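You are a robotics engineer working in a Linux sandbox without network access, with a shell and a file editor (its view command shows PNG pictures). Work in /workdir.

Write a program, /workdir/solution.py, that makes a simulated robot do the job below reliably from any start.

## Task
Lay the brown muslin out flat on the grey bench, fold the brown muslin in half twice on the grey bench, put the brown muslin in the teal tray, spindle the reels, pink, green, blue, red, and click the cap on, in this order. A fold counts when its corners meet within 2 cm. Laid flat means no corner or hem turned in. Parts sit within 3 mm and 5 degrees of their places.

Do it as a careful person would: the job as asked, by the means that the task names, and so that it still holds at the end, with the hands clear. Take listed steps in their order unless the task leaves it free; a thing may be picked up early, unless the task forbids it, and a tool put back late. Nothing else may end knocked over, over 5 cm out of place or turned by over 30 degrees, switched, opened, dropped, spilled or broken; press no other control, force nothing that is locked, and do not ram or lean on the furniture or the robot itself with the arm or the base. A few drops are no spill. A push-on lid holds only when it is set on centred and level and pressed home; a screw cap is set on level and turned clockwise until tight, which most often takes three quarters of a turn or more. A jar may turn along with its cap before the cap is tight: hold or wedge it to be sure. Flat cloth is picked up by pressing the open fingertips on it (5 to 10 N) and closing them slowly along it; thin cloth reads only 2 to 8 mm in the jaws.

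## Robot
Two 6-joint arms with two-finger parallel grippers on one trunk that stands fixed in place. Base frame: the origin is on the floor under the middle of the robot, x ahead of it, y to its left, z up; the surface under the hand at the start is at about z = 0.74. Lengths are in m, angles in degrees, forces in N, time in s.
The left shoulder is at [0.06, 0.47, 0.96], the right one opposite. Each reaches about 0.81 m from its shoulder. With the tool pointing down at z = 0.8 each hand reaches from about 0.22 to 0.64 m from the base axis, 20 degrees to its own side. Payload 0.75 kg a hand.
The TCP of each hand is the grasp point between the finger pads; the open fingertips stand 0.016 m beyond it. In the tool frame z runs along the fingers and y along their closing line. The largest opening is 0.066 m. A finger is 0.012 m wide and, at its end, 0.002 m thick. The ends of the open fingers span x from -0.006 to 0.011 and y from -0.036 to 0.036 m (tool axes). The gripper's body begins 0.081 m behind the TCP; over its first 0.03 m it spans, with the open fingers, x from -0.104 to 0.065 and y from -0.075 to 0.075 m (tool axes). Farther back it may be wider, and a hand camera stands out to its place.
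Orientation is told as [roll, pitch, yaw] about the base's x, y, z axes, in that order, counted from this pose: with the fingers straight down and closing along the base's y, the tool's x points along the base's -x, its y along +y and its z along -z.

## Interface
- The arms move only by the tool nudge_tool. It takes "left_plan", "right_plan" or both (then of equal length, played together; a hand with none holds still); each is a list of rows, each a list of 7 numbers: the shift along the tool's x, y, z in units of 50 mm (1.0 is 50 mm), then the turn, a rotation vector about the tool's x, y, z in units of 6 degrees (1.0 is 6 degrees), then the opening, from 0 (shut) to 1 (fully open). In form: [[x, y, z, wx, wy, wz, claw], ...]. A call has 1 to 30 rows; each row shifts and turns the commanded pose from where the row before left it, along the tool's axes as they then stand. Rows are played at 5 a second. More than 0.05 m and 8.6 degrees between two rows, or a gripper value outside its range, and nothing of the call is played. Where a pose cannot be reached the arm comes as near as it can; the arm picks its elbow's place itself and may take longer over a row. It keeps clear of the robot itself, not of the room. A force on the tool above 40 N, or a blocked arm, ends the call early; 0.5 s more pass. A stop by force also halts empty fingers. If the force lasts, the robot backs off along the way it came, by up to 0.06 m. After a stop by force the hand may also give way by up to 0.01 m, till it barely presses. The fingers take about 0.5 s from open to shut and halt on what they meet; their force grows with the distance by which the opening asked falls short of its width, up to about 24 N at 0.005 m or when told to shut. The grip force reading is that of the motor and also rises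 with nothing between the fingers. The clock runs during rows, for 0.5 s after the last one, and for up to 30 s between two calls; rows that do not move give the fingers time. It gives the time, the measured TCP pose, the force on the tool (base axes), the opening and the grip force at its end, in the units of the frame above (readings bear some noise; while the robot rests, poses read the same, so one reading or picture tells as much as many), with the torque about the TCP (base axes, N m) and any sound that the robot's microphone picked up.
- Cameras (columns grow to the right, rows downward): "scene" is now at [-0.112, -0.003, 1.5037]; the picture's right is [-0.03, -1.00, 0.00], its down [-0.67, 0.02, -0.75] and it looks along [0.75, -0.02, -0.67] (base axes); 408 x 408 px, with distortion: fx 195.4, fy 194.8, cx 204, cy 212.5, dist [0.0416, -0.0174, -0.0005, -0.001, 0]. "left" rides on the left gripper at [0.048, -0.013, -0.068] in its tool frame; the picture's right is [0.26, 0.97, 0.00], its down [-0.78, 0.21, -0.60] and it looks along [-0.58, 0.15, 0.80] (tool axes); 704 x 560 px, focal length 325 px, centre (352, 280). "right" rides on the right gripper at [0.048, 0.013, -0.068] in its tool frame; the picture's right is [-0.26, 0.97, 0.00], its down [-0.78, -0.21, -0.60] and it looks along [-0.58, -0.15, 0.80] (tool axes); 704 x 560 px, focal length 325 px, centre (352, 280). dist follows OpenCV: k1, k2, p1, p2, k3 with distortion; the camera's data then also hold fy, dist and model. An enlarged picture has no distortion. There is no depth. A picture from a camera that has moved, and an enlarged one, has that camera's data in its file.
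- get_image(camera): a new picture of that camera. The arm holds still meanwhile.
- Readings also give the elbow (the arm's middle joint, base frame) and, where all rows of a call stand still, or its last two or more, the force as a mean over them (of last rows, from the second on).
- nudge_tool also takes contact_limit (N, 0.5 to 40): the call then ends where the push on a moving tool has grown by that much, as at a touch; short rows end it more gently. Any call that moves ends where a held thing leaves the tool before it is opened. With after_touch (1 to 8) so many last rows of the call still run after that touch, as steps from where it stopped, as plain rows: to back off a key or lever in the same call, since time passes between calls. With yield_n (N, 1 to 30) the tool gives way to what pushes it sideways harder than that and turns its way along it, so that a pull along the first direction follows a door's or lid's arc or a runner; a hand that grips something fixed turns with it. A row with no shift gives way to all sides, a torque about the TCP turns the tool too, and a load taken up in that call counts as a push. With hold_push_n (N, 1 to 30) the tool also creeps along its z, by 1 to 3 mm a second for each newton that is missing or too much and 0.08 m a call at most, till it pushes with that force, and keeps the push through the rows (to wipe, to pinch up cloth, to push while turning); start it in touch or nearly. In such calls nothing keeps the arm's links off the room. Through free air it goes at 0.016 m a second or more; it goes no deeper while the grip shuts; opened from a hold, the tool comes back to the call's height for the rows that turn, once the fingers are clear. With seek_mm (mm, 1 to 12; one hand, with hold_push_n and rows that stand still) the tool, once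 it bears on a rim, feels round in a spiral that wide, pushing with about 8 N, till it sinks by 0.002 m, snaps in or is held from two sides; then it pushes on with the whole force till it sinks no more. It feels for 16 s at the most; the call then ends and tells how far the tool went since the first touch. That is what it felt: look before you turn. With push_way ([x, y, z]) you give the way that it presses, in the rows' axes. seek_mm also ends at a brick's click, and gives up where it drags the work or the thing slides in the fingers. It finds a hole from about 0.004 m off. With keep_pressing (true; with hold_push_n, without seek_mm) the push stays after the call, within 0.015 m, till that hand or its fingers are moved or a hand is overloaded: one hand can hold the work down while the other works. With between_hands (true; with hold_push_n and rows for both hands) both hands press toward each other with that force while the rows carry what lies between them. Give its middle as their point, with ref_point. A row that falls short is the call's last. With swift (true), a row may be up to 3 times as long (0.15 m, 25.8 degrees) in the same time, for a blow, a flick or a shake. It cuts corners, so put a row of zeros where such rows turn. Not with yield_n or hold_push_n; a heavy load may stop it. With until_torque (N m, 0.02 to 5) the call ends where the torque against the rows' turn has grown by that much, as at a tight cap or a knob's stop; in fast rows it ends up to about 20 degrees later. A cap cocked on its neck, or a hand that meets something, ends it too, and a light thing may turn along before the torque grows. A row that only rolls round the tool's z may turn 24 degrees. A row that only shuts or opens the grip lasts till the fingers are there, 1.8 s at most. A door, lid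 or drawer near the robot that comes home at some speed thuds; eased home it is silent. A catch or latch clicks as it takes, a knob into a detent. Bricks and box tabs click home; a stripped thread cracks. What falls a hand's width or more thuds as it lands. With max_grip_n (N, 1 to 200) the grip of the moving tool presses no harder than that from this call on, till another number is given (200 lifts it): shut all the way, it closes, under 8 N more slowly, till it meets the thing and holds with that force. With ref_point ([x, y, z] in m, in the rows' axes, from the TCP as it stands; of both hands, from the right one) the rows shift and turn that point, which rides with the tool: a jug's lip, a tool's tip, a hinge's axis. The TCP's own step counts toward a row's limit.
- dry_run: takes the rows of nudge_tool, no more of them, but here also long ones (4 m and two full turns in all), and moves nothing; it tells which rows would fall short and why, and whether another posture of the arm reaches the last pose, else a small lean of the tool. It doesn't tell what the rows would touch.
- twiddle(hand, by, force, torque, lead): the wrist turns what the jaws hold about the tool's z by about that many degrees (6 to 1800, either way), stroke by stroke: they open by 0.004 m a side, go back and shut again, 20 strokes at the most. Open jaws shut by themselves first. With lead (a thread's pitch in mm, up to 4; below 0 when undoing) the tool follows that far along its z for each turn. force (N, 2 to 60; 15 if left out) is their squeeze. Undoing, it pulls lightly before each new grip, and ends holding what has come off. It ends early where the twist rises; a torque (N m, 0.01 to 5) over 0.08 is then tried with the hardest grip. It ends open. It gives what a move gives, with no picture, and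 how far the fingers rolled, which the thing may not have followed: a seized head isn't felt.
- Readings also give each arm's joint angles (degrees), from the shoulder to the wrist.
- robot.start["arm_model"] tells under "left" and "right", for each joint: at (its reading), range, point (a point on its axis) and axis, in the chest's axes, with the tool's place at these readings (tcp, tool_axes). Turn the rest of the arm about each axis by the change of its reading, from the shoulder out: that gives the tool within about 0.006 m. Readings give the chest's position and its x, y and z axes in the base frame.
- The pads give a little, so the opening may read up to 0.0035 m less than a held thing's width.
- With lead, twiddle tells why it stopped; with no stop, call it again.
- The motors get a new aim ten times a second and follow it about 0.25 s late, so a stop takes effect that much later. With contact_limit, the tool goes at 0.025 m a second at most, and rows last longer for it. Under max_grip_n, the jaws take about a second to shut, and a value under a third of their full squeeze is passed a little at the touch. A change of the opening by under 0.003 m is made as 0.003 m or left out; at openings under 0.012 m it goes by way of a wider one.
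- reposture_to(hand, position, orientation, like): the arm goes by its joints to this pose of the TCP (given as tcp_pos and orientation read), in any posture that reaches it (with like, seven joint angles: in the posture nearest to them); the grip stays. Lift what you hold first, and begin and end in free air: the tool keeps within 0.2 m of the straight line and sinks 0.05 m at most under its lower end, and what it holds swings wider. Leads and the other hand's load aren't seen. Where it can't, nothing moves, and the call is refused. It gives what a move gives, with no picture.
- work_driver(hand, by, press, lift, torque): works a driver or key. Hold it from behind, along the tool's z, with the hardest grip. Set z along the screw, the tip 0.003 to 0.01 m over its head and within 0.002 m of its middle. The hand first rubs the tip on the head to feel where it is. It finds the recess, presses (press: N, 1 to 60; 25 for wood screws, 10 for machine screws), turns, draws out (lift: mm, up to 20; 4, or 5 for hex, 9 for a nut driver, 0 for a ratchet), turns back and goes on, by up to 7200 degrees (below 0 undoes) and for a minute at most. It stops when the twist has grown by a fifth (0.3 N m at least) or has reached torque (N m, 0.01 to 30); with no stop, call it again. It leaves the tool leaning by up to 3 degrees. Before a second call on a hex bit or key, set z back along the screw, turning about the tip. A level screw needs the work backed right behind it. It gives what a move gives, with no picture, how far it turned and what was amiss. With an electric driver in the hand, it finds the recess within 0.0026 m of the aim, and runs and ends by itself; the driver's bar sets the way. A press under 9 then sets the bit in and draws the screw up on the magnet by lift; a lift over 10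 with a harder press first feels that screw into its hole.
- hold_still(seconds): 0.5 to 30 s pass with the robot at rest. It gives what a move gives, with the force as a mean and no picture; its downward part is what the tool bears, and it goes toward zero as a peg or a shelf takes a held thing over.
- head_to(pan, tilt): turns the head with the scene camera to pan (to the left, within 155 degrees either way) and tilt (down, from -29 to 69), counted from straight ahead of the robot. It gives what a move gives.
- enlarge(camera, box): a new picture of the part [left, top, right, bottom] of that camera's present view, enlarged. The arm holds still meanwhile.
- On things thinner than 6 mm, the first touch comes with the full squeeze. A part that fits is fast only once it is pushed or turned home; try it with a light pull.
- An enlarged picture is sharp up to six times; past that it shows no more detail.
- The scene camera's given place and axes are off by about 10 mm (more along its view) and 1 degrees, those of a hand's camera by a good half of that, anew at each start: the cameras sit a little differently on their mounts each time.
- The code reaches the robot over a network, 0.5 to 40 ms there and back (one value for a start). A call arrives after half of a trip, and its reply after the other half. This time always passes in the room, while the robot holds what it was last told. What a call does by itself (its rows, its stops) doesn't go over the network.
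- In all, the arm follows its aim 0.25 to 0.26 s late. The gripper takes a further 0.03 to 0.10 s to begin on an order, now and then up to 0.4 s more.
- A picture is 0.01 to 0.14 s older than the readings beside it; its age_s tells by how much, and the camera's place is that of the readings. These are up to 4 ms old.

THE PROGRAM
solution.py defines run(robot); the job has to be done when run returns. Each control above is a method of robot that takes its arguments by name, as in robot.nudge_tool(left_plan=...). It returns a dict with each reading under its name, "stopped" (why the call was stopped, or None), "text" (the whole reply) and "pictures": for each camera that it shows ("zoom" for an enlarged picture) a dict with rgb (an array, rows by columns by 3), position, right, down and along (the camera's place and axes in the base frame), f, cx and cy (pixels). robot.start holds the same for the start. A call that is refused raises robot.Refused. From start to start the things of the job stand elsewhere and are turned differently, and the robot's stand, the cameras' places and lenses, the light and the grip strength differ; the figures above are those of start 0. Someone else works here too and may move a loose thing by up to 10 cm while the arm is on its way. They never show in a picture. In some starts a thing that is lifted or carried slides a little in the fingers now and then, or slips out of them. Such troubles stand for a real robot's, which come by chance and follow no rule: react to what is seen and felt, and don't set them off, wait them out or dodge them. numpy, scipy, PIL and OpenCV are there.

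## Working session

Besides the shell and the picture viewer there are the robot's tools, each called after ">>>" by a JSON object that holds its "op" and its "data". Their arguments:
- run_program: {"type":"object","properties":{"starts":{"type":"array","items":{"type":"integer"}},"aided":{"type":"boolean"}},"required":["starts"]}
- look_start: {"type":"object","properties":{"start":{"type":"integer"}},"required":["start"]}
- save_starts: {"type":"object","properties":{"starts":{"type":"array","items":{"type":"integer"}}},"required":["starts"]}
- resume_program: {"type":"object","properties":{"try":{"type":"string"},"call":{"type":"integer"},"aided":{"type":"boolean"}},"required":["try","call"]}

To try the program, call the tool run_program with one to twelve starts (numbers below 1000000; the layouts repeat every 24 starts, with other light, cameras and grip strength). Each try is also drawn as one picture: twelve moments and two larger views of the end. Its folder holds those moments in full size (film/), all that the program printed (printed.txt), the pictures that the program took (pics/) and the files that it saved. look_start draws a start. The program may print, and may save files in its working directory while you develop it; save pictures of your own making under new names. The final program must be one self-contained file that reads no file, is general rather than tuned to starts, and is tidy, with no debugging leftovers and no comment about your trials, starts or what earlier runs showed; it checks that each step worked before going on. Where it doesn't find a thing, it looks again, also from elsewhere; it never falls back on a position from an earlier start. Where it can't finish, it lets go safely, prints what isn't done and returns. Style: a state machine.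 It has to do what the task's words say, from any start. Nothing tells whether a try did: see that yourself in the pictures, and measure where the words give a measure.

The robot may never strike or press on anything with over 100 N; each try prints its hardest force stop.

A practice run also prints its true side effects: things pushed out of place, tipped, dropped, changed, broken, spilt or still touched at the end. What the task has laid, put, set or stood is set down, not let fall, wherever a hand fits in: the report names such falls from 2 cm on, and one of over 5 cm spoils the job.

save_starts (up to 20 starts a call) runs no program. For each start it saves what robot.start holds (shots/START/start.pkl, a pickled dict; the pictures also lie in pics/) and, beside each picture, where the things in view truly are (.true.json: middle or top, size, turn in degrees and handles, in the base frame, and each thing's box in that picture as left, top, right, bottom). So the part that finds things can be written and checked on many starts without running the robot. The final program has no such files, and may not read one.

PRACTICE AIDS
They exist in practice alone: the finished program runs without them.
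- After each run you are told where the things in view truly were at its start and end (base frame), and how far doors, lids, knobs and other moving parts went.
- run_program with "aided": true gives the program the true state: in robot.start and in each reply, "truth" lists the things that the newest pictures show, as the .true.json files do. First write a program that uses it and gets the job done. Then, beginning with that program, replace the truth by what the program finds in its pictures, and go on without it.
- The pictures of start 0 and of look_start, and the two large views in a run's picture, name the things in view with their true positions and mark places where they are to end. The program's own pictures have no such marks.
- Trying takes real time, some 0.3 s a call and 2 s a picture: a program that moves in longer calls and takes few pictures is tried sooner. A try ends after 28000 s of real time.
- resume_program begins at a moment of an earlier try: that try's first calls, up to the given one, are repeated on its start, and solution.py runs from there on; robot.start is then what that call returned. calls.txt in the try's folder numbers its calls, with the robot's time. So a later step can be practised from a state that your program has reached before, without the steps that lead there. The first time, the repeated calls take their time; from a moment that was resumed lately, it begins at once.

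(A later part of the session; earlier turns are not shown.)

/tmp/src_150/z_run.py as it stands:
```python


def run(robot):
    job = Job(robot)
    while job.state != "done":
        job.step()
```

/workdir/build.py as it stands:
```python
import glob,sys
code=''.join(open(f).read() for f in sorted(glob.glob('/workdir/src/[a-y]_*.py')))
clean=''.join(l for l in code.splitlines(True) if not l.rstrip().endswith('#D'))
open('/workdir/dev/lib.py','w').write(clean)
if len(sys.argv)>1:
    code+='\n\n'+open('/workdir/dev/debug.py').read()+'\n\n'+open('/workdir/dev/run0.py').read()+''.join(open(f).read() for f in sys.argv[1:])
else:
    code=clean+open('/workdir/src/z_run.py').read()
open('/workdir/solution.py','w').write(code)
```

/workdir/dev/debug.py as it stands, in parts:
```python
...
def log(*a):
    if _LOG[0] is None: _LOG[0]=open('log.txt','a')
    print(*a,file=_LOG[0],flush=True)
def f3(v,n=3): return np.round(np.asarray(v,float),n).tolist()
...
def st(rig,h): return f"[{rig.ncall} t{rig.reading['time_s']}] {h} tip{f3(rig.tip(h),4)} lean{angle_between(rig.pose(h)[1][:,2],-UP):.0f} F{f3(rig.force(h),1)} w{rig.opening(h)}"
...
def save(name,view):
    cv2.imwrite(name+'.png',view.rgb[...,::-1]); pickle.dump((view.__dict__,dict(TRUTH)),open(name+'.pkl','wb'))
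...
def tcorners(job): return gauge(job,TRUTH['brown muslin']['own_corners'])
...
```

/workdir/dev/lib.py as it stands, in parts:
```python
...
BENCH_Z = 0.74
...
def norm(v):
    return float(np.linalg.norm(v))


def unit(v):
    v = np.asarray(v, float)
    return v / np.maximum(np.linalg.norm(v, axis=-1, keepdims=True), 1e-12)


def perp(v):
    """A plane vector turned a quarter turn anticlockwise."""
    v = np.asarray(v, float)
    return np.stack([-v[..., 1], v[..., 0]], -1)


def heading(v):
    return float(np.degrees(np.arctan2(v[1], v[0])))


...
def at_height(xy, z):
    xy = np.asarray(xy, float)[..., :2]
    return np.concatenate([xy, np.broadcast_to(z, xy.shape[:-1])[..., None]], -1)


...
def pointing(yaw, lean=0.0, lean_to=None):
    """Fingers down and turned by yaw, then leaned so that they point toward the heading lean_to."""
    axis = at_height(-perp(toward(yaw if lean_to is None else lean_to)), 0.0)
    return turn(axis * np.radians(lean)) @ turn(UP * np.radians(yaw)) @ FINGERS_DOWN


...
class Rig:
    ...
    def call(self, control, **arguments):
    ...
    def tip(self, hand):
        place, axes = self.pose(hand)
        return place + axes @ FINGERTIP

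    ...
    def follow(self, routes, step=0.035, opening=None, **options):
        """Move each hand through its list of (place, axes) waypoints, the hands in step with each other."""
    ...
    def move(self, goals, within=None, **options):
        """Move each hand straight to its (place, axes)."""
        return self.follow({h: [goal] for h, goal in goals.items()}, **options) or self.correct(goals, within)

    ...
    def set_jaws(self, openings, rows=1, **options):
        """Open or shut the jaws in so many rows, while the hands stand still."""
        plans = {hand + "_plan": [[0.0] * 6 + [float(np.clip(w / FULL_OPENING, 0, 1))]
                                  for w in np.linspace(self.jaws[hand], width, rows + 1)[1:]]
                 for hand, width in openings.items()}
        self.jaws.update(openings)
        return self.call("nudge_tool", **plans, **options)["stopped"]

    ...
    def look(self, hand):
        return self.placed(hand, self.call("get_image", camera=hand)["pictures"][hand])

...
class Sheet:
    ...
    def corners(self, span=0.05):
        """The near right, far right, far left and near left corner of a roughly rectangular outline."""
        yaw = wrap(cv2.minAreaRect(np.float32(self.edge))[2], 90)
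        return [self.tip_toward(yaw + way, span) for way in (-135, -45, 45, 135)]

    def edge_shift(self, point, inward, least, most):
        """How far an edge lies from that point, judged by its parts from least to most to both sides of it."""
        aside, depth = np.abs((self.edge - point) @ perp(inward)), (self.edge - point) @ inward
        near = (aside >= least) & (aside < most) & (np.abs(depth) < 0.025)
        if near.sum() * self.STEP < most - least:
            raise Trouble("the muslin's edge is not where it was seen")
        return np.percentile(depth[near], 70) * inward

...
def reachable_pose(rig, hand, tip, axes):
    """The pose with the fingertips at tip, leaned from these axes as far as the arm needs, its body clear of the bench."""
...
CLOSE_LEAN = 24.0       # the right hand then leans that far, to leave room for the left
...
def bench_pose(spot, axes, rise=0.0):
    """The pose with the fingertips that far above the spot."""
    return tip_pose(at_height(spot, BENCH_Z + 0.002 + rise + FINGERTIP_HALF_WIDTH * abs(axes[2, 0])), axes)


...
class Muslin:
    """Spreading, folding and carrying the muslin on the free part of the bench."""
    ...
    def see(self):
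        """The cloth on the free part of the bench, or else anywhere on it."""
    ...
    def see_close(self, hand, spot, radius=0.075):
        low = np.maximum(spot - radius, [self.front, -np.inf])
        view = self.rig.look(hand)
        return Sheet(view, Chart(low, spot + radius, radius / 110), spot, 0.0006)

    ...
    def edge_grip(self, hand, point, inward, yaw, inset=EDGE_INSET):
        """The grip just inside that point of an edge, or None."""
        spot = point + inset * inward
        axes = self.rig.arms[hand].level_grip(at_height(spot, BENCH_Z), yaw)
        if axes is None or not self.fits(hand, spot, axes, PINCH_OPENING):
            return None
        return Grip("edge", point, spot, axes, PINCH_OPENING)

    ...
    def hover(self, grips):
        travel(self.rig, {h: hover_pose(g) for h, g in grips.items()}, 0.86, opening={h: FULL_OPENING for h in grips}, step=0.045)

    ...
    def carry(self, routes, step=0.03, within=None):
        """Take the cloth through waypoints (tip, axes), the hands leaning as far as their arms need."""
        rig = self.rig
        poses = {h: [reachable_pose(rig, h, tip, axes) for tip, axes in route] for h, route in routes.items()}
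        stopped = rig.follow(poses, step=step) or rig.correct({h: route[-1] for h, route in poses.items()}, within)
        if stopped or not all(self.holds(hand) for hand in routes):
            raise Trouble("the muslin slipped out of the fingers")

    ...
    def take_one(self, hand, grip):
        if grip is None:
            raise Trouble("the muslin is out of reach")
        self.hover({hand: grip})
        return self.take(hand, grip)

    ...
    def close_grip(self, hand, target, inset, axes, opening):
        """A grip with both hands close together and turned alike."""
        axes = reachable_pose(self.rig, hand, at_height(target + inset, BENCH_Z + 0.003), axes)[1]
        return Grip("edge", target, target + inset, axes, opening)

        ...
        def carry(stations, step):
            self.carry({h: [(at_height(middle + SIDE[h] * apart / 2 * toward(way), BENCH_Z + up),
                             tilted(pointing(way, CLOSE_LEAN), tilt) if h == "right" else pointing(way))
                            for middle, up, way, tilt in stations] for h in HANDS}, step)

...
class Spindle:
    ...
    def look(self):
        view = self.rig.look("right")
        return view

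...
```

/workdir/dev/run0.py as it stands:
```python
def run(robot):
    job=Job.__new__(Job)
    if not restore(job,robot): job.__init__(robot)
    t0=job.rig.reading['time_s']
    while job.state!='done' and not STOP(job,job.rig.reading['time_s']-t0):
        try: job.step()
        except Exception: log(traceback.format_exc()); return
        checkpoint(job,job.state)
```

```bash
cd /workdir; ls -d runs/15[1-9]*; grep -hE "^>>|^\{|TROUBLE|shut|Error" runs/15[12]_*/log.txt | cut -c1-200
```

```text
runs/151_start12
runs/152_start12
{'w': 0.042, 'steps': [(0, 0.008), (0.05, 0.008)]}
  shut [353 t556.6] left tip[0.4423, 0.1051, 0.7641] lean0 F[0.3, -0.1, -3.3] w0.0019
>> left 0.0019
>> pleat 0 0.008 0.011 [14.0, -1.0] [9, 15, 337, 338, 342, 343]
>> pleat 0.05 0.008 0.065 [29.0, -6.0] [9, 15, 282, 286, 288, 292]
{'w': 0.064, 'steps': [(0, 0.008), (0.03, 0.008), (0.05, 0.008)], 'grip': 1}
  shut [352 t562.5] left tip[0.4458, 0.1079, 0.7635] lean0 F[0.4, -0.9, -2.3] w0.0022
>> left 0.0022
>> pleat 0 0.008 0.015 [31.0, -4.0] [8, 16, 334, 336, 338, 340]
>> pleat 0.03 0.008 0.032 [42.0, -9.0] [9, 15, 317, 318, 322, 323]
>> pleat 0.05 0.008 0.04 [57.0, -15.0] [9, 16, 308, 311, 313, 315]
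  shut [372 t579.5] right tip[0.3521, 0.0899, 0.7487] lean26 F[1.1, 2.3, 0.4] w0.0
  shut [385 t590.5] right tip[0.3526, 0.0889, 0.7476] lean25 F[1.5, 2.8, 9.0] w0.0
  shut [399 t602.3] right tip[0.3526, 0.0886, 0.747] lean26 F[1.6, 2.8, 5.0] w0.0
TROUBLE fold_twice the fingers did not catch all layers
```

```bash
cd /workdir; ls runs/151_start12/*.png runs/152_start12/*.png | tr '\n' ' '; cat dev/pv.py; python dev/pv.py 151_start12:341-360 152_start12:341-375
```

```text
runs/151_start12/film.png runs/151_start12/g353.png runs/151_start12/h344.png runs/151_start12/s342.png runs/151_start12/s356.png runs/151_start12/s358.png runs/152_start12/film.png runs/152_start12/g352.png runs/152_start12/g365.png runs/152_start12/g372.png runs/152_start12/g378.png runs/152_start12/g385.png runs/152_start12/g392.png runs/152_start12/g399.png runs/152_start12/h344.png runs/152_start12/h361.png runs/152_start12/s342.png runs/152_start12/s355.png runs/152_start12/s357.png runs/152_start12/s359.png import cv2,numpy as np,glob,sys
F=[]
for d in sys.argv[1:]:
    d,_,r=d.partition(':'); lo,hi=map(int,r.split('-')) if r else (0,9999)
    F+=sorted((f for f in glob.glob(f'runs/{d}/[ghs][0-9]*.png') if lo<=int(f.split('/')[-1][1:-4])<=hi),key=lambda f:int(f.split('/')[-1][1:-4]))
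T=[]
for f in F:
    im=cv2.imread(f); im=cv2.resize(im[30:430,130:630] if im.shape[1]==704 else im,(440,352),interpolation=cv2.INTER_CUBIC); cv2.putText(im,f.split('/')[-1],(5,20),0,0.7,(0,0,255),2); T.append(im)
while len(T)%3: T.append(T[0]*0)
cv2.imwrite('view/a.png',np.vstack([np.hstack(T[i:i+3]) for i in range(0,len(T),3)]))
```

View /workdir/view/a.png

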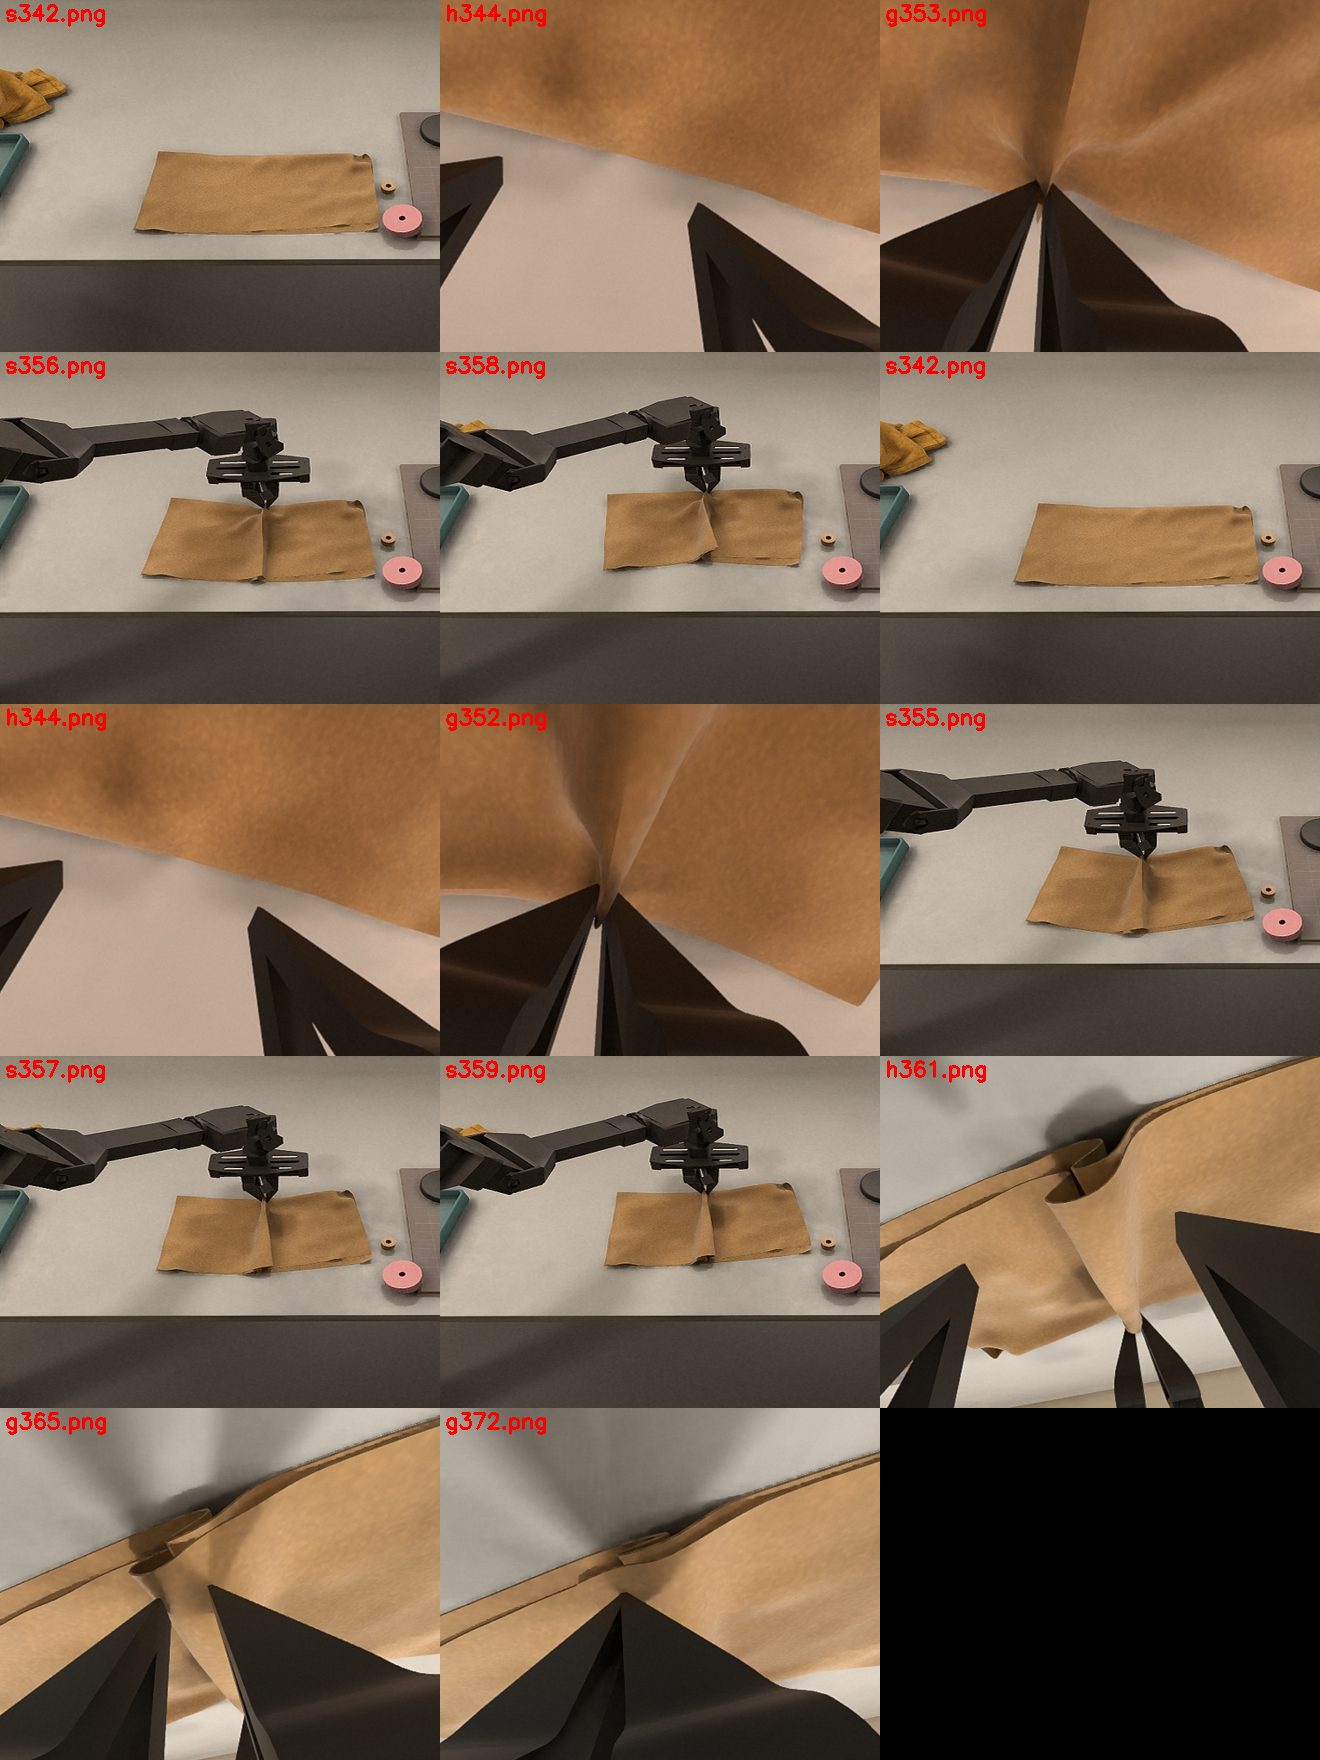

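```bash
cd /workdir; cat > dev/t52.py <<'EOF'
def STOP(job,t): return job.state!='fold_twice' or t>5
def _pop():
    L=open('/workdir/dev/queue.txt').read().splitlines(); open('/workdir/dev/queue.txt','w').write('\n'.join(L[1:])); return eval('dict('+L[0]+')')
def pk(rig,tag):
    save(f'g{rig.ncall:03d}', rig.look("right")); rig.call('get_image',camera='scene'); c=tcorners(rig); t=rig.tip('right')
    log('>>',tag,[round(1000*norm((p-t)[:2])) for p in c],f3((c[:,1]-t[1])*1000,0),'w',rig.opening('left'),st(rig,'right'))
def f2(self,sheet):
    V=_pop(); log(V); rig=self.rig; self.square_middle=min(self.right+0.088,0.03)
    near_right, far_right, far_left, near_left = (tip.corner for tip in sheet.corners())
    crease, hems = (far_left + far_right) / 2, (near_left + near_right) / 2
    along = unit(crease - hems)
    left = self.take_one("left", self.edge_grip("left", crease, -along, heading(along), 0.009)._replace(opening=V['w']))
    self.carry({"left": [(at_height(left.spot, BENCH_Z + 0.008), left.axes)]})
    near_right, _, _, near_left = (tip.corner for tip in self.see().corners())
    mid=(near_left + near_right) / 2
    hems = hems+ perp(along) * (perp(along) @ (mid - hems))+along*max(0,(along@(mid-hems))*1.0)
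    right = self.close_grip("right", hems, V.get('inset',0.015) * along, pointing(heading(along), CLOSE_LEAN), V['steps'][0][1])
    self.hover({"right": right})
    spot = right.spot + self.see_close("right", right.spot).edge_shift(hems, along, 0.02, 0.05)
    for k,(pull, opening, rise) in enumerate(V['steps']):
        axes = reachable_pose(rig, "right", at_height(spot + 0.9 * pull * along, BENCH_Z + 0.003), right.axes)[1]
        G={"right": bench_pose(spot + 0.9 * pull * along, axes, rise)}
        if k and pull!=V['steps'][k-1][0]: G["left"]=bench_pose(left.spot + pull * along, left.axes, 0.006)
        rig.move(G, step=0.01 if k else 0.015, opening={"right": opening}, within=0.002 if len(G)==1 else None)
        save(f'g{rig.ncall:03d}', rig.look("right")); log('  step',st(rig,'right'))
    rig.set_jaws({"right": 0.0}); pk(rig,'shut')
    rig.follow({"left":[bench_pose(left.spot + pull * along, left.axes, 0.05)],"right":[bench_pose(spot + 0.9 * pull * along, axes, 0.05)]},step=0.02); pk(rig,'up')
Muslin.fold_twice=f2
EOF
cat > dev/queue.txt <<'EOF'
w=0.042,steps=[(0,0.026,0.013),(0.025,0.024,0.013),(0.05,0.02,0.013),(0.05,0.015,0.003)]
w=0.064,steps=[(0,0.03,0.013),(0.025,0.026,0.013),(0.05,0.02,0.013),(0.05,0.015,0.003)]
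EOF
python build.py dev/t52.py
```

```text
(no output)
```

>>> {"op": "resume_program", "data": {"try": "146_start12", "call": 341, "aided": true}}

```text
start 12: the program ran to its end; ended at 577 s after 35 calls; force stops 0; side effects: ck tray was pushed out of place; ck muslin is still touched; picture: runs/153_start12/film.png
truly, at the start (base frame, m): brown muslin middle [0.494, 0.033, 0.765], its own corners [[0.455, 0.028, 0.743], [0.511, -0.055, 0.751], [0.499, 0.109, 0.772], [0.479, 0.162, 0.741]], 17% lying open; grey bench top [0.63, 0.085, 0.74], turned -90.0 degrees; tray top [0.469, 0.299, 0.745], turned -88.0 degrees; pink lace reel middle [0.295, -0.105, 0.756], turned 167.0 degrees; green lace reel middle [0.37, -0.334, 0.756], turned 179.0 degrees; blue lace reel middle [0.344, -0.193, 0.76], turned -66.0 degrees; red lace reel middle [0.32, -0.268, 0.76], turned -90.0 degrees; wooden end cap middle [0.37, -0.09, 0.749], turned -159.0 degrees; small project board middle [0.42, -0.22, 0.744], turned -90.0 degrees; reel spindle middle [0.51, -0.195, 0.805], turned -90.0 degrees; teal tray middle [0.469, 0.299, 0.755], turned -88.0 degrees
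truly, at the end (base frame, m): brown muslin middle [0.412, 0.106, 0.755], its own corners [[0.323, -0.026, 0.747], [0.334, -0.026, 0.742], [0.316, 0.226, 0.747], [0.314, 0.229, 0.741]], 39% lying open; pink lace reel middle [0.295, -0.105, 0.756], turned 167.0 degrees; red lace reel middle [0.32, -0.268, 0.76], turned -90.0 degrees; wooden end cap middle [0.37, -0.09, 0.749], turned -159.0 degrees; reel spindle middle [0.51, -0.195, 0.805], turned -90.0 degrees; small project board middle [0.42, -0.22, 0.744], turned -90.0 degrees
```

>>> {"op": "resume_program", "data": {"try": "146_start12", "call": 341, "aided": true}}

```text
start 12: the program ran to its end; ended at 575 s after 35 calls; force stops 0; side effects: ck tray was pushed out of place; ck muslin is still touched; picture: runs/154_start12/film.png
truly, at the start (base frame, m): brown muslin middle [0.494, 0.033, 0.765], its own corners [[0.455, 0.028, 0.743], [0.511, -0.055, 0.751], [0.499, 0.109, 0.772], [0.479, 0.162, 0.741]], 17% lying open; grey bench top [0.63, 0.085, 0.74], turned -90.0 degrees; tray top [0.469, 0.299, 0.745], turned -88.0 degrees; pink lace reel middle [0.295, -0.105, 0.756], turned 167.0 degrees; green lace reel middle [0.37, -0.334, 0.756], turned 179.0 degrees; blue lace reel middle [0.344, -0.193, 0.76], turned -66.0 degrees; red lace reel middle [0.32, -0.268, 0.76], turned -90.0 degrees; wooden end cap middle [0.37, -0.09, 0.749], turned -159.0 degrees; small project board middle [0.42, -0.22, 0.744], turned -90.0 degrees; reel spindle middle [0.51, -0.195, 0.805], turned -90.0 degrees; teal tray middle [0.469, 0.299, 0.755], turned -88.0 degrees
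truly, at the end (base frame, m): brown muslin middle [0.426, 0.108, 0.753], its own corners [[0.353, -0.045, 0.747], [0.364, -0.045, 0.742], [0.349, 0.255, 0.748], [0.349, 0.26, 0.741]], 41% lying open; pink lace reel middle [0.295, -0.105, 0.756], turned 167.0 degrees; wooden end cap middle [0.37, -0.09, 0.749], turned -159.0 degrees; reel spindle middle [0.51, -0.195, 0.805], turned -90.0 degrees; small project board middle [0.42, -0.22, 0.744], turned -90.0 degrees
```

```bash
cd /workdir; grep -hE "^>>|^\{|TROUBLE|step|Error" runs/15[34]_*/log.txt | cut -c1-200;  python dev/pv.py 153_start12:356-400 154_start12:355-400
```

```text
{'w': 0.042, 'steps': [(0, 0.026, 0.013), (0.025, 0.024, 0.013), (0.05, 0.02, 0.013), (0.05, 0.015, 0.003)]}
  step [364 t570.6] right tip[0.2986, 0.1025, 0.7573] lean25 F[3.0, 9.1, -1.9] w0.0256
  step [366 t572.0] right tip[0.3233, 0.1025, 0.7588] lean27 F[2.0, 8.4, -1.9] w0.0256
  step [368 t573.5] right tip[0.3449, 0.1034, 0.7599] lean27 F[-2.1, -7.9, 1.2] w0.0195
  step [370 t574.7] right tip[0.3453, 0.1029, 0.7483] lean27 F[-2.5, -6.9, 0.5] w0.0146
>> shut [146, 146, 142, 147] [-145.0, -146.0, 139.0, 144.0] w 0.0018 [373 t575.7] right tip[0.3457, 0.1035, 0.7483] lean27 F[-0.9, -1.9, 2.6] w0.003
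>> up [132, 130, 126, 129] [-130.0, -130.0, 122.0, 125.0] w 0.0018 [376 t577.1] right tip[0.3448, 0.1028, 0.7929] lean27 F[2.8, 5.6, -1.6] w0.003
{'w': 0.064, 'steps': [(0, 0.03, 0.013), (0.025, 0.026, 0.013), (0.05, 0.02, 0.013), (0.05, 0.015, 0.003)]}
  step [364 t567.9] right tip[0.2993, 0.1054, 0.7591] lean27 F[-0.8, -4.0, 0.7] w0.0296
  step [366 t569.3] right tip[0.3237, 0.1042, 0.7568] lean27 F[-2.1, -6.0, 1.4] w0.0256
  step [368 t570.7] right tip[0.3459, 0.1034, 0.7543] lean29 F[-0.3, 2.2, -2.9] w0.0195
  step [370 t572.0] right tip[0.3473, 0.1054, 0.7491] lean29 F[-2.3, -6.1, 2.7] w0.0146
>> shut [160, 161, 153, 158] [-160.0, -161.0, 153.0, 158.0] w 0.0022 [373 t573.2] right tip[0.348, 0.1071, 0.7491] lean29 F[-0.5, -0.6, 2.4] w0.0018
>> up [149, 150, 151, 156] [-149.0, -149.0, 151.0, 156.0] w 0.0022 [376 t574.7] right tip[0.3459, 0.103, 0.791] lean29 F[1.5, 1.6, -3.0] w0.0018
```

View /workdir/view/a.png

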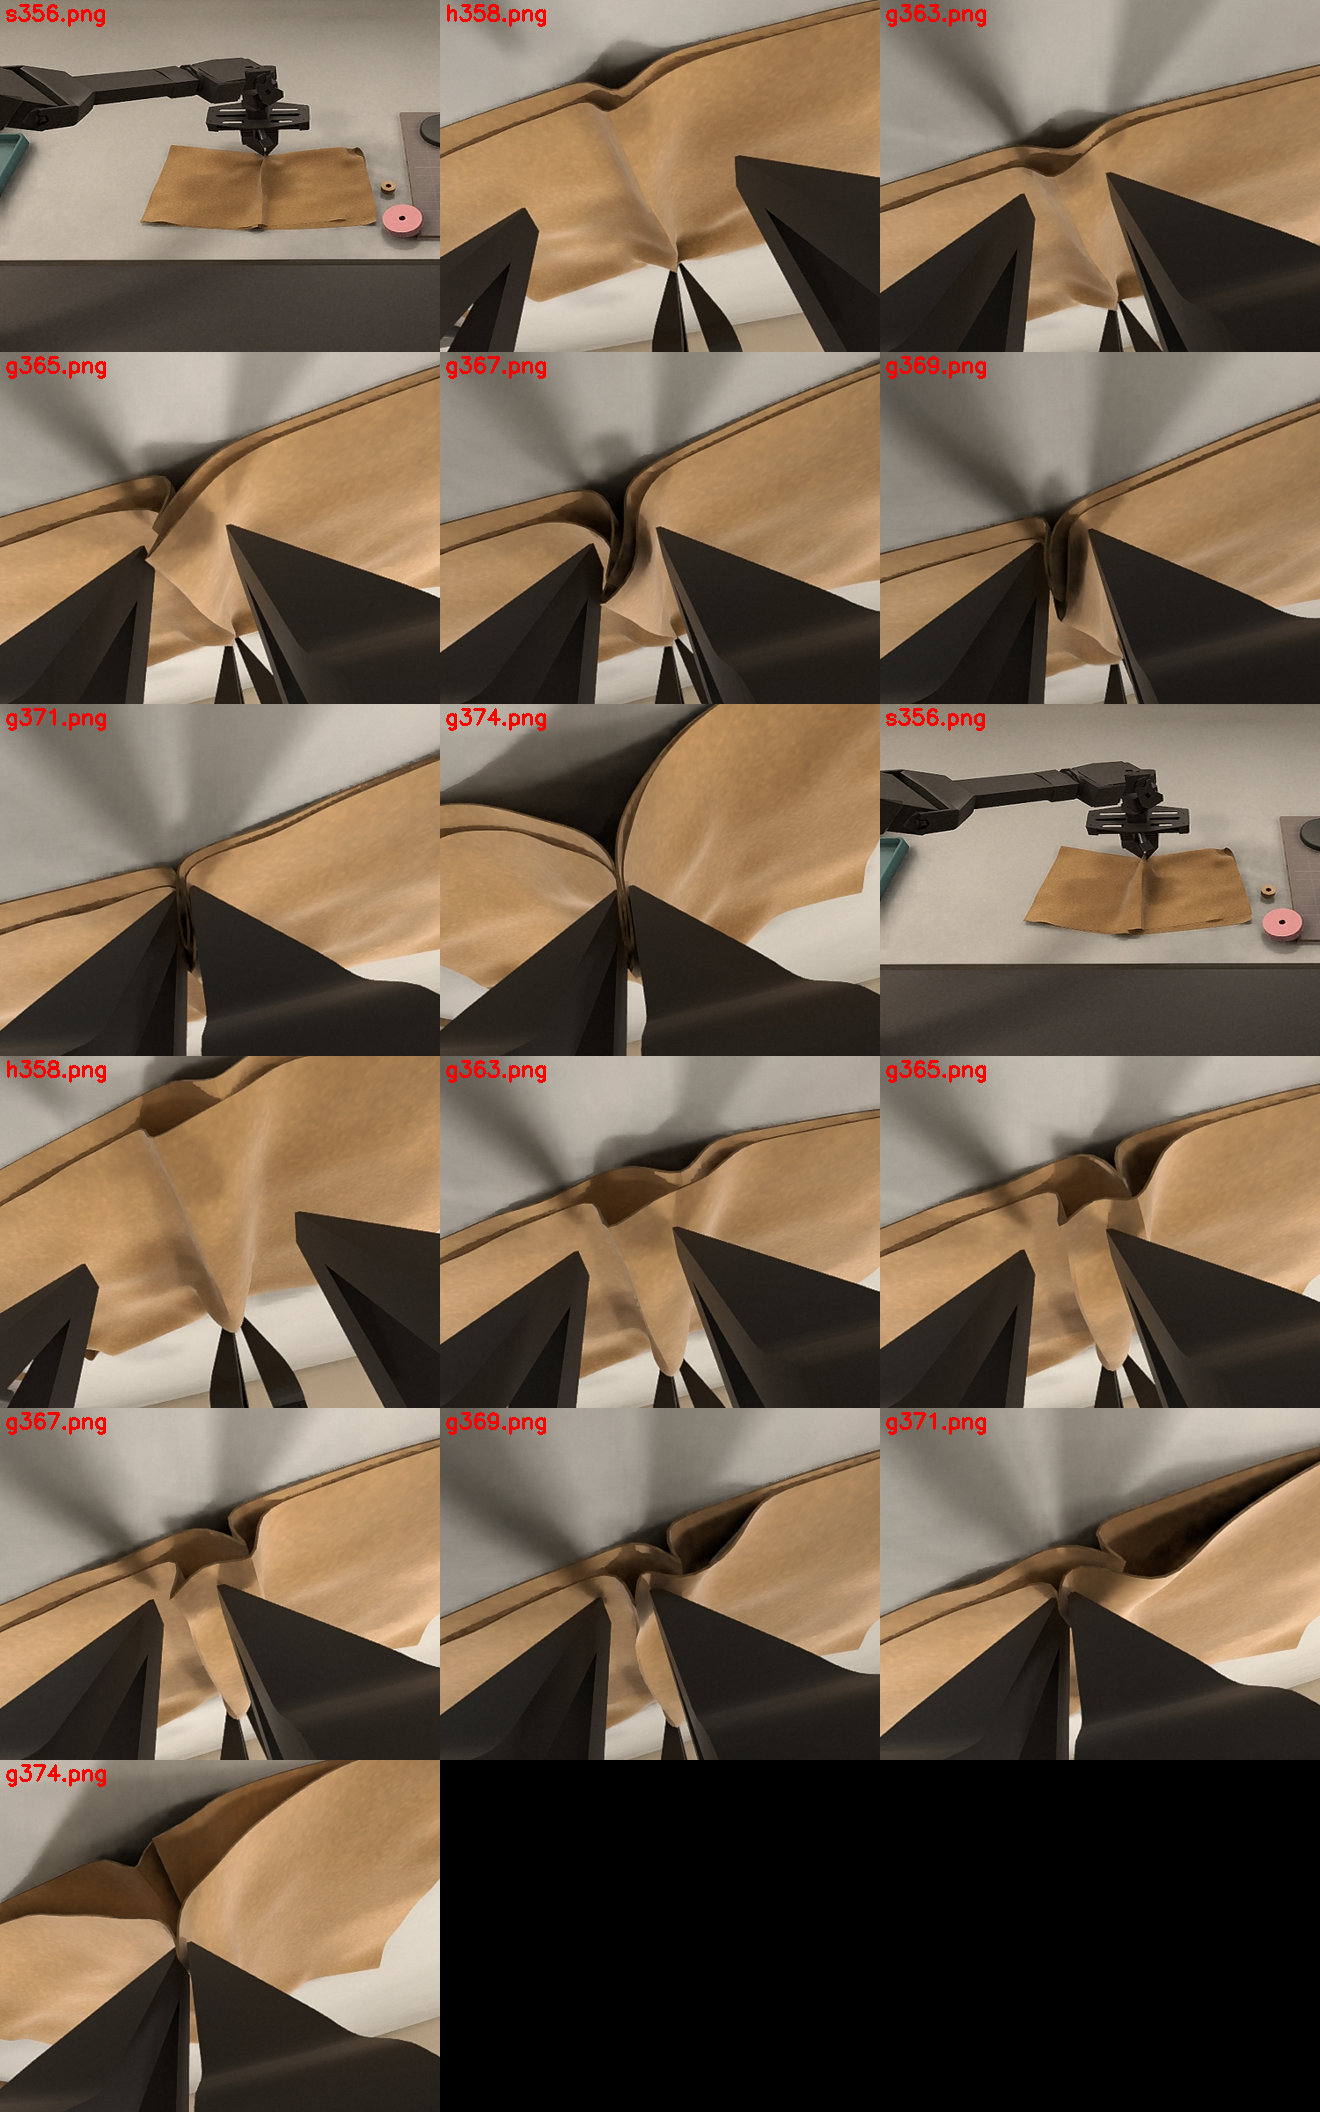

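```bash
cd /workdir; grep -B2 -A1 "folded 2" runs/145_start*/log.txt | grep -E "share|folded|true" | sed 's/runs\/145_//; s/\/log.txt//' | cut -c1-230; for s in 1 9 12 14 17; do echo "# $s"; sed -n '/checkpoint [0-9]* stow/,/check_tray/p' runs/145_start$s/log.txt | grep -E "pressed|shut|lifted|laid|HANDS|STOP|left \[|right \[" | cut -c1-170; done
```

```text
start0-s352 share 0.26 (0.304,-0.115 a93 c0.7 b0.0) (0.483,-0.102 a89 c0.6 b2.6) (0.460,0.063 a109 c1.7 b5.9) (0.290,0.062 a93 c1.4 b4.4)
start0-     true [[0.303, -0.116, 0.741], [0.303, -0.111, 0.743], [0.304, -0.112, 0.744], [0.306, -0.116, 0.744]] open 0.25 top 0.767
start0:   folded 2 [4.0, -9.0, -6.0, 2.0] 1.02
start0-  tray [0.422, 0.563, 0.248] true [0.423, 0.564, 0.755]
start0-s365 share 0.26 (0.304,-0.115 a93 c0.6 b0.0) (0.483,-0.102 a88 c0.6 b0.0) (0.459,0.065 a112 c2.0 b6.0) (0.288,0.064 a88 c0.9 b5.6)
start0-     true [[0.303, -0.116, 0.741], [0.303, -0.111, 0.743], [0.304, -0.112, 0.744], [0.306, -0.116, 0.744]] open 0.25 top 0.767
start0:   folded 2 [4.0, -7.0, -5.0, 4.0] 1.03
start1-s354 share 0.26 (0.300,-0.114 a89 c1.3 b5.3) (0.479,-0.099 a91 c0.9 b3.1) (0.469,0.076 a90 c0.7 b0.0) (0.287,0.067 a90 c1.1 b4.0)
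start1-     true [[0.303, -0.111, 0.741], [0.31, -0.113, 0.745], [0.3, -0.109, 0.745], [0.302, -0.106, 0.742]] open 0.26 top 0.754
start1:   folded 2 [4.0, -1.0, 6.0, 5.0] 1.06
start1-  tray [0.414, 0.573, 0.545] true [0.416, 0.573, 0.755]
start1-s367 share 0.26 (0.300,-0.115 a89 c0.7 b6.6) (0.479,-0.099 a91 c0.9 b3.0) (0.469,0.076 a91 c0.7 b0.0) (0.286,0.066 a90 c1.1 b4.2)
start1-     true [[0.303, -0.111, 0.741], [0.31, -0.113, 0.745], [0.3, -0.109, 0.745], [0.302, -0.106, 0.742]] open 0.26 top 0.754
start1:   folded 2 [4.0, -1.0, 7.0, 5.0] 1.06
start1-  tray [0.328, 0.206, 0.764] true [0.332, 0.208, 0.755]
start1-s410 share 0.28 (0.233,0.120 a96 c3.1 b0.0) (0.405,0.113 a94 c1.6 b0.0) (0.424,0.276 a99 c0.7 b1.7) (0.266,0.330 a96 c1.4 b4.5)
start1-     true [[0.232, 0.12, 0.746], [0.252, 0.112, 0.746], [0.198, 0.2, 0.785], [0.196, 0.215, 0.781]] open 0.28 top 0.785
start1:   folded 2 [-4.0, -11.0, -9.0, 37.0] 1.13
start12-s569 share 0.26 (0.248,-0.076 a89 c1.0 b4.4) (0.431,-0.057 a88 c0.7 b3.0) (0.411,0.105 a105 c2.9 b5.8) (0.233,0.104 a91 c0.9 b2.8)
start12-     true [[0.247, -0.074, 0.748], [0.249, -0.07, 0.747], [0.25, -0.067, 0.745], [0.255, -0.074, 0.741]] open 0.26 top 0.757
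start12:   folded 2 [8.0, -13.0, 3.0, 4.0] 1.03
start12-  tray [0.366, 0.63, 5.175] true [0.364, 0.626, 0.755]
start12-s581 share 0.26 (0.248,-0.076 a89 c0.9 b4.2) (0.431,-0.057 a88 c0.7 b3.1) (0.412,0.106 a105 c2.9 b5.6) (0.233,0.104 a92 c0.6 b2.5)
start12-     true [[0.247, -0.074, 0.748], [0.249, -0.07, 0.747], [0.25, -0.067, 0.745], [0.255, -0.074, 0.741]] open 0.26 top 0.757
start12:   folded 2 [8.0, -12.0, 3.0, 4.0] 1.04
start12-  tray [0.33, 0.241, 0.372] true [0.334, 0.243, 0.755]
start12-s619 share 0.25 (0.260,0.129 a90 c1.4 b3.1) (0.436,0.154 a95 c1.0 b4.3) (0.405,0.321 a105 c5.0 b2.3) (0.240,0.302 a106 c2.6 b0.0)
start12-     true [[0.271, 0.136, 0.752], [0.256, 0.15, 0.752], [0.261, 0.133, 0.753], [0.264, 0.128, 0.746]] open 0.25 top 0.774
start12:   folded 2 [2.0, -6.0, -10.0, -2.0] 1.02
start14-s327 share 0.26 (0.305,-0.110 a94 c1.0 b4.1) (0.485,-0.096 a89 c0.7 b2.6) (0.472,0.077 a90 c0.7 b0.0) (0.290,0.066 a92 c1.4 b3.0)
start14-     true [[0.303, -0.109, 0.742], [0.306, -0.105, 0.741], [0.309, -0.108, 0.741], [0.316, -0.112, 0.743]] open 0.26 top 0.751
start14:   folded 2 [5.0, -2.0, 6.0, 1.0] 1.05
start14-  tray [0.417, 0.573, 0.226] true [0.42, 0.573, 0.755]
start14-s339 share 0.26 (0.305,-0.110 a94 c1.4 b3.6) (0.485,-0.096 a89 c0.7 b2.4) (0.472,0.077 a92 c0.6 b0.0) (0.289,0.067 a90 c0.7 b3.9)
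start14-     true [[0.303, -0.109, 0.742], [0.306, -0.105, 0.741], [0.309, -0.108, 0.741], [0.316, -0.112, 0.743]] open 0.26 top 0.751
start14:   folded 2 [5.0, -2.0, 7.0, 1.0] 1.05
start14-  tray [0.332, 0.201, 0.614] true [0.336, 0.203, 0.755]
start14-s373 share 0.26 (0.256,0.104 a89 c0.5 b4.9) (0.439,0.114 a86 c0.8 b4.5) (0.429,0.276 a100 c1.3 b2.3) (0.252,0.288 a92 c0.5 b5.3)
start14-     true [[0.255, 0.11, 0.748], [0.259, 0.106, 0.746], [0.262, 0.104, 0.746], [0.265, 0.11, 0.75]] open 0.25 top 0.766
start14:   folded 2 [8.0, -13.0, 1.0, 8.0] 1.02
start17-s654 share 0.26 (0.295,-0.111 a91 c1.5 b4.2) (0.475,-0.100 a88 c0.7 b4.6) (0.463,0.075 a87 c0.6 b2.7) (0.280,0.067 a88 c0.7 b2.8)
start17-     true [[0.299, -0.109, 0.748], [0.295, -0.109, 0.744], [0.296, -0.107, 0.743], [0.3, -0.109, 0.741]] open 0.26 top 0.752
start17:   folded 2 [4.0, -1.0, 7.0, 2.0] 1.03
start17-  tray [0.417, 0.574, 0.818] true [0.413, 0.576, 0.755]
start17-s667 share 0.26 (0.295,-0.111 a91 c1.5 b4.4) (0.475,-0.100 a88 c0.7 b4.7) (0.463,0.075 a87 c0.6 b3.2) (0.280,0.067 a88 c0.6 b3.1)
start17-     true [[0.299, -0.109, 0.748], [0.295, -0.109, 0.744], [0.296, -0.107, 0.743], [0.3, -0.109, 0.741]] open 0.26 top 0.752
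start17:   folded 2 [4.0, -1.0, 7.0, 2.0] 1.03
start17-  tray [0.322, 0.2, 0.386] true [0.325, 0.203, 0.755]
start17-s678 share 0.26 (0.295,-0.111 a90 c1.3 b4.9) (0.475,-0.100 a88 c0.7 b4.7) (0.463,0.075 a87 c0.7 b3.1) (0.280,0.067 a88 c0.6 b3.2)
start17-     true [[0.299, -0.109, 0.748], [0.295, -0.109, 0.744], [0.296, -0.107, 0.743], [0.3, -0.109, 0.741]] open 0.26 top 0.752
start17:   folded 2 [4.0, -1.0, 7.0, 2.0] 1.03
start17-  tray [0.329, 0.207, -0.764] true [0.333, 0.21, 0.755]
start17-s715 share 0.26 (0.237,0.113 a91 c0.7 b2.9) (0.414,0.113 a92 c1.2 b5.3) (0.420,0.282 a91 c0.6 b0.0) (0.239,0.294 a90 c1.6 b3.5)
start17-     true [[0.238, 0.116, 0.752], [0.236, 0.115, 0.748], [0.238, 0.114, 0.747], [0.239, 0.114, 0.746]] open 0.25 top 0.76
start17:   folded 2 [1.0, -7.0, 5.0, 5.0] 1.02
start8-s685 share 0.31 (0.235,-0.056 a100 c4.4 b6.5) (0.412,-0.056 a96 c0.8 b0.0) (0.401,0.117 a131 c1.5 b3.0) (0.229,0.194 a67 c1.7 b2.0)
start8-     true [[0.206, 0.159, 0.682], [0.251, -0.063, 0.747], [0.235, -0.051, 0.747], [0.199, 0.117, 0.694]] open 0.32 top 0.769
start8:   folded 2 [0.0, -2.0, 12.0, 73.0] 1.25
start9-s365 share 0.26 (0.254,-0.074 a93 c1.9 b3.2) (0.434,-0.054 a95 c0.8 b2.8) (0.422,0.117 a89 c0.8 b2.5) (0.245,0.109 a97 c1.3 b2.0)
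start9-     true [[0.255, -0.074, 0.742], [0.274, -0.076, 0.748], [0.26, -0.067, 0.741], [0.255, -0.064, 0.741]] open 0.27 top 0.759
start9:   folded 2 [5.0, -4.0, 1.0, 7.0] 1.06
start9-  tray [0.37, 0.619, 0.852] true [0.37, 0.62, 0.755]
start9-s379 share 0.26 (0.254,-0.074 a94 c1.9 b3.1) (0.434,-0.054 a94 c0.7 b2.5) (0.423,0.118 a88 c0.9 b2.6) (0.245,0.109 a97 c1.3 b2.0)
start9-     true [[0.255, -0.074, 0.742], [0.274, -0.076, 0.748], [0.26, -0.067, 0.741], [0.255, -0.064, 0.741]] open 0.27 top 0.759
start9:   folded 2 [5.0, -3.0, 2.0, 6.0] 1.06
start9-  tray [0.326, 0.244, 0.104] true [0.33, 0.247, 0.755]
start9-s416 share 0.26 (0.236,0.142 a98 c1.9 b0.0) (0.416,0.158 a115 c1.8 b0.0) (0.422,0.313 a91 c0.9 b1.8) (0.246,0.325 a98 c2.1 b1.4)
start9-     true [[0.237, 0.139, 0.746], [0.261, 0.135, 0.754], [0.24, 0.15, 0.746], [0.236, 0.154, 0.746]] open 0.25 top 0.774
start9:   folded 2 [5.0, -22.0, 1.0, 8.0] 1.05
# 1
  pressed edge [0.454, 0.054] yaw 93 [375 t609.3] left tip[0.455, 0.0551, 0.7446] lean8 F[5.5, -7.5, 8.1] w0.0299
  shut [377 t621.0] left tip[0.4549, 0.0569, 0.7609] lean8 F[3.5, -2.3, -2.8] w0.0028
   left [2.0, -2.0, -4.0] [10.0, -4.0, 0.0] [1.0, 3.0, -3.0] low [0.304, -0.101] [0.304, -0.101] [0.304, -0.101] top 0.773
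  pressed edge [0.466, -0.081] yaw 94 [385 t626.2] right tip[0.4669, -0.0801, 0.7522] lean36 F[6.1, 3.9, 9.4] w0.0334
  shut [387 t629.8] right tip[0.4664, -0.0823, 0.758] lean36 F[7.0, 5.2, -2.7] w0.0
  pressed edge [0.466, -0.08] yaw 94 [394 t635.6] right tip[0.4663, -0.08, 0.7522] lean36 F[4.9, 6.1, 8.0] w0.0336
  shut [396 t640.5] right tip[0.4637, -0.083, 0.7587] lean37 F[4.3, 2.7, -2.7] w0.0108
   right [2.0, -1.0, -3.0] [11.0, -4.0, 1.0] [1.0, 4.0, -1.0] low [0.306, -0.1] [0.306, -0.1] [0.306, -0.1] top 0.778
   lifted [15.0, -48.0, 28.0] [18.0, -55.0, 51.0] [4.0, 5.0, 1.0] low [0.357, -0.039] [0.357, -0.039] [0.357, -0.039] top 0.988
  lifted w 0.0028 0.0108 [-0.007, 0.141, 0.003]
   laid [34.0, -80.0, -39.0] [54.0, -88.0, -39.0] [-2.0, 15.0, -4.0] low [0.198, 0.2] [0.198, 0.2] [0.198, 0.2] top 0.785
# 9
  pressed edge [0.408, 0.095] yaw 94 [389 t630.0] left tip[0.4098, 0.0952, 0.7447] lean10 F[1.1, -0.4, 7.4] w0.029
  shut [391 t633.9] left tip[0.4094, 0.0948, 0.7599] lean10 F[0.5, -1.9, -1.9] w0.0029
   left [-5.0, -7.0, 1.0] [13.0, -9.0, 7.0] [-4.0, 2.0, 1.0] low [0.262, -0.062] [0.262, -0.062] [0.262, -0.062] top 0.772
  pressed edge [0.425, -0.041] yaw 94 [400 t640.2] right tip[0.4262, -0.0411, 0.7518] lean36 F[6.7, 5.7, 7.9] w0.0332
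  shut [402 t649.3] right tip[0.4225, -0.04, 0.7626] lean37 F[6.3, 4.2, -3.0] w0.0026
   right [-5.0, -6.0, 1.0] [18.0, -10.0, 7.0] [-4.0, 3.0, 1.0] low [0.265, -0.06] [0.265, -0.06] [0.265, -0.06] top 0.776
   lifted [-4.0, -7.0, -4.0] [-14.0, -11.0, 27.0] [-5.0, 0.0, -3.0] low [0.34, -0.051] [0.34, -0.051] [0.34, -0.051] top 0.987
  lifted w 0.0029 0.0026 [-0.011, 0.134, -0.001]
   laid [-3.0, -11.0, 0.0] [21.0, -15.0, 8.0] [-4.0, 4.0, 0.0] low [0.24, 0.15] [0.24, 0.15] [0.24, 0.15] top 0.774
# 12
  pressed edge [0.4, 0.091] yaw 97 [592 t934.0] left tip[0.3995, 0.091, 0.746] lean10 F[-2.8, 2.9, 6.7] w0.0294
  shut [594 t942.4] left tip[0.4001, 0.0888, 0.7657] lean10 F[1.9, -2.2, -2.6] w0.0022
   left [9.0, -2.0, 0.0] [-1.0, 0.0, 1.0] [4.0, -7.0, -6.0] low [0.256, -0.058] [0.256, -0.058] [0.256, -0.058] top 0.777
   HANDS 0.02
   HANDS 0.002
  pressed edge [0.397, -0.031] yaw 97 [603 t948.3] right tip[0.3978, -0.0317, 0.7522] lean37 F[4.3, 4.2, 8.2] w0.0334
   HANDS 0.014
  shut [605 t952.4] right tip[0.3942, -0.0322, 0.7597] lean37 F[5.6, 4.1, -3.1] w0.0062
   right [13.0, -5.0, 0.0] [-2.0, -1.0, 2.0] [3.0, -8.0, -5.0] low [0.261, -0.06] [0.261, -0.06] [0.261, -0.06] top 0.787
   HANDS 0.018
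   lifted [-2.0, -4.0, 17.0] [-3.0, -3.0, 3.0] [9.0, -7.0, 4.0] low [0.282, -0.065] [0.282, -0.065] [0.282, -0.065] top 1.011
  lifted w 0.0022 0.0029 [0.006, 0.119, -0.003]
   HANDS 0.019
   HANDS 0.013
   laid [10.0, 3.0, -1.0] [-5.0, 17.0, -1.0] [3.0, -5.0, -7.0] low [0.261, 0.133] [0.261, 0.133] [0.261, 0.133] top 0.774
# 14
  pressed edge [0.458, 0.05] yaw 94 [347 t550.8] left tip[0.4565, 0.0535, 0.7446] lean7 F[-4.7, 3.5, 8.4] w0.0297
  shut [349 t554.9] left tip[0.4559, 0.0519, 0.7642] lean7 F[6.3, -5.0, -2.7] w0.0024
   left [-6.0, 5.0, 1.0] [-2.0, 4.0, 1.0] [9.0, 3.0, 3.0] low [0.312, -0.098] [0.312, -0.098] [0.312, -0.098] top 0.779
  pressed edge [0.47, -0.077] yaw 96 [357 t560.3] right tip[0.4722, -0.0795, 0.7499] lean36 F[0.8, 1.1, 7.8] w0.0338
  shut [359 t565.8] right tip[0.4699, -0.0781, 0.7647] lean37 F[6.1, 4.3, -4.5] w0.0031
   right [-6.0, 4.0, 1.0] [-3.0, 4.0, 0.0] [9.0, 3.0, 3.0] low [0.325, -0.103] [0.325, -0.103] [0.325, -0.103] top 0.781
   lifted [-11.0, 10.0, -3.0] [-1.0, 3.0, -1.0] [-13.0, 13.0, 13.0] low [0.38, -0.104] [0.38, -0.104] [0.38, -0.104] top 0.993
  lifted w 0.0024 0.0031 [-0.012, 0.133, -0.003]
   laid [-7.0, 6.0, 2.0] [-3.0, 2.0, 0.0] [3.0, 6.0, 4.0] low [0.262, 0.104] [0.262, 0.104] [0.262, 0.104] top 0.766
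# 17
  pressed edge [0.449, 0.051] yaw 93 [687 t1078.4] left tip[0.4498, 0.0528, 0.7443] lean8 F[4.7, -5.3, 7.8] w0.0296
  shut [689 t1081.7] left tip[0.4464, 0.0524, 0.759] lean8 F[4.3, -3.9, -2.3] w0.0027
   left [2.0, -1.0, 5.0] [-1.0, -2.0, 1.0] [3.0, -2.0, -2.0] low [0.299, -0.101] [0.299, -0.101] [0.299, -0.101] top 0.771
  pressed edge [0.463, -0.081] yaw 94 [699 t1088.7] right tip[0.4661, -0.0809, 0.752] lean36 F[3.5, 2.8, 7.2] w0.0331
  shut [701 t1092.3] right tip[0.4638, -0.0805, 0.7615] lean37 F[5.6, 2.8, -1.8] w0.0031
   right [3.0, -2.0, 4.0] [-1.0, -2.0, 0.0] [3.0, -2.0, -2.0] low [0.309, -0.106] [0.309, -0.106] [0.309, -0.106] top 0.774
   lifted [-13.0, -3.0, 4.0] [-5.0, -0.0, -1.0] [4.0, 4.0, 1.0] low [0.373, -0.092] [0.373, -0.092] [0.373, -0.092] top 0.991
  lifted w 0.0027 0.0027 [-0.017, 0.135, 0.008]
   laid [-0.0, 2.0, 5.0] [-2.0, 1.0, 1.0] [1.0, 0.0, -1.0] low [0.238, 0.114] [0.238, 0.114] [0.238, 0.114] top 0.76
```

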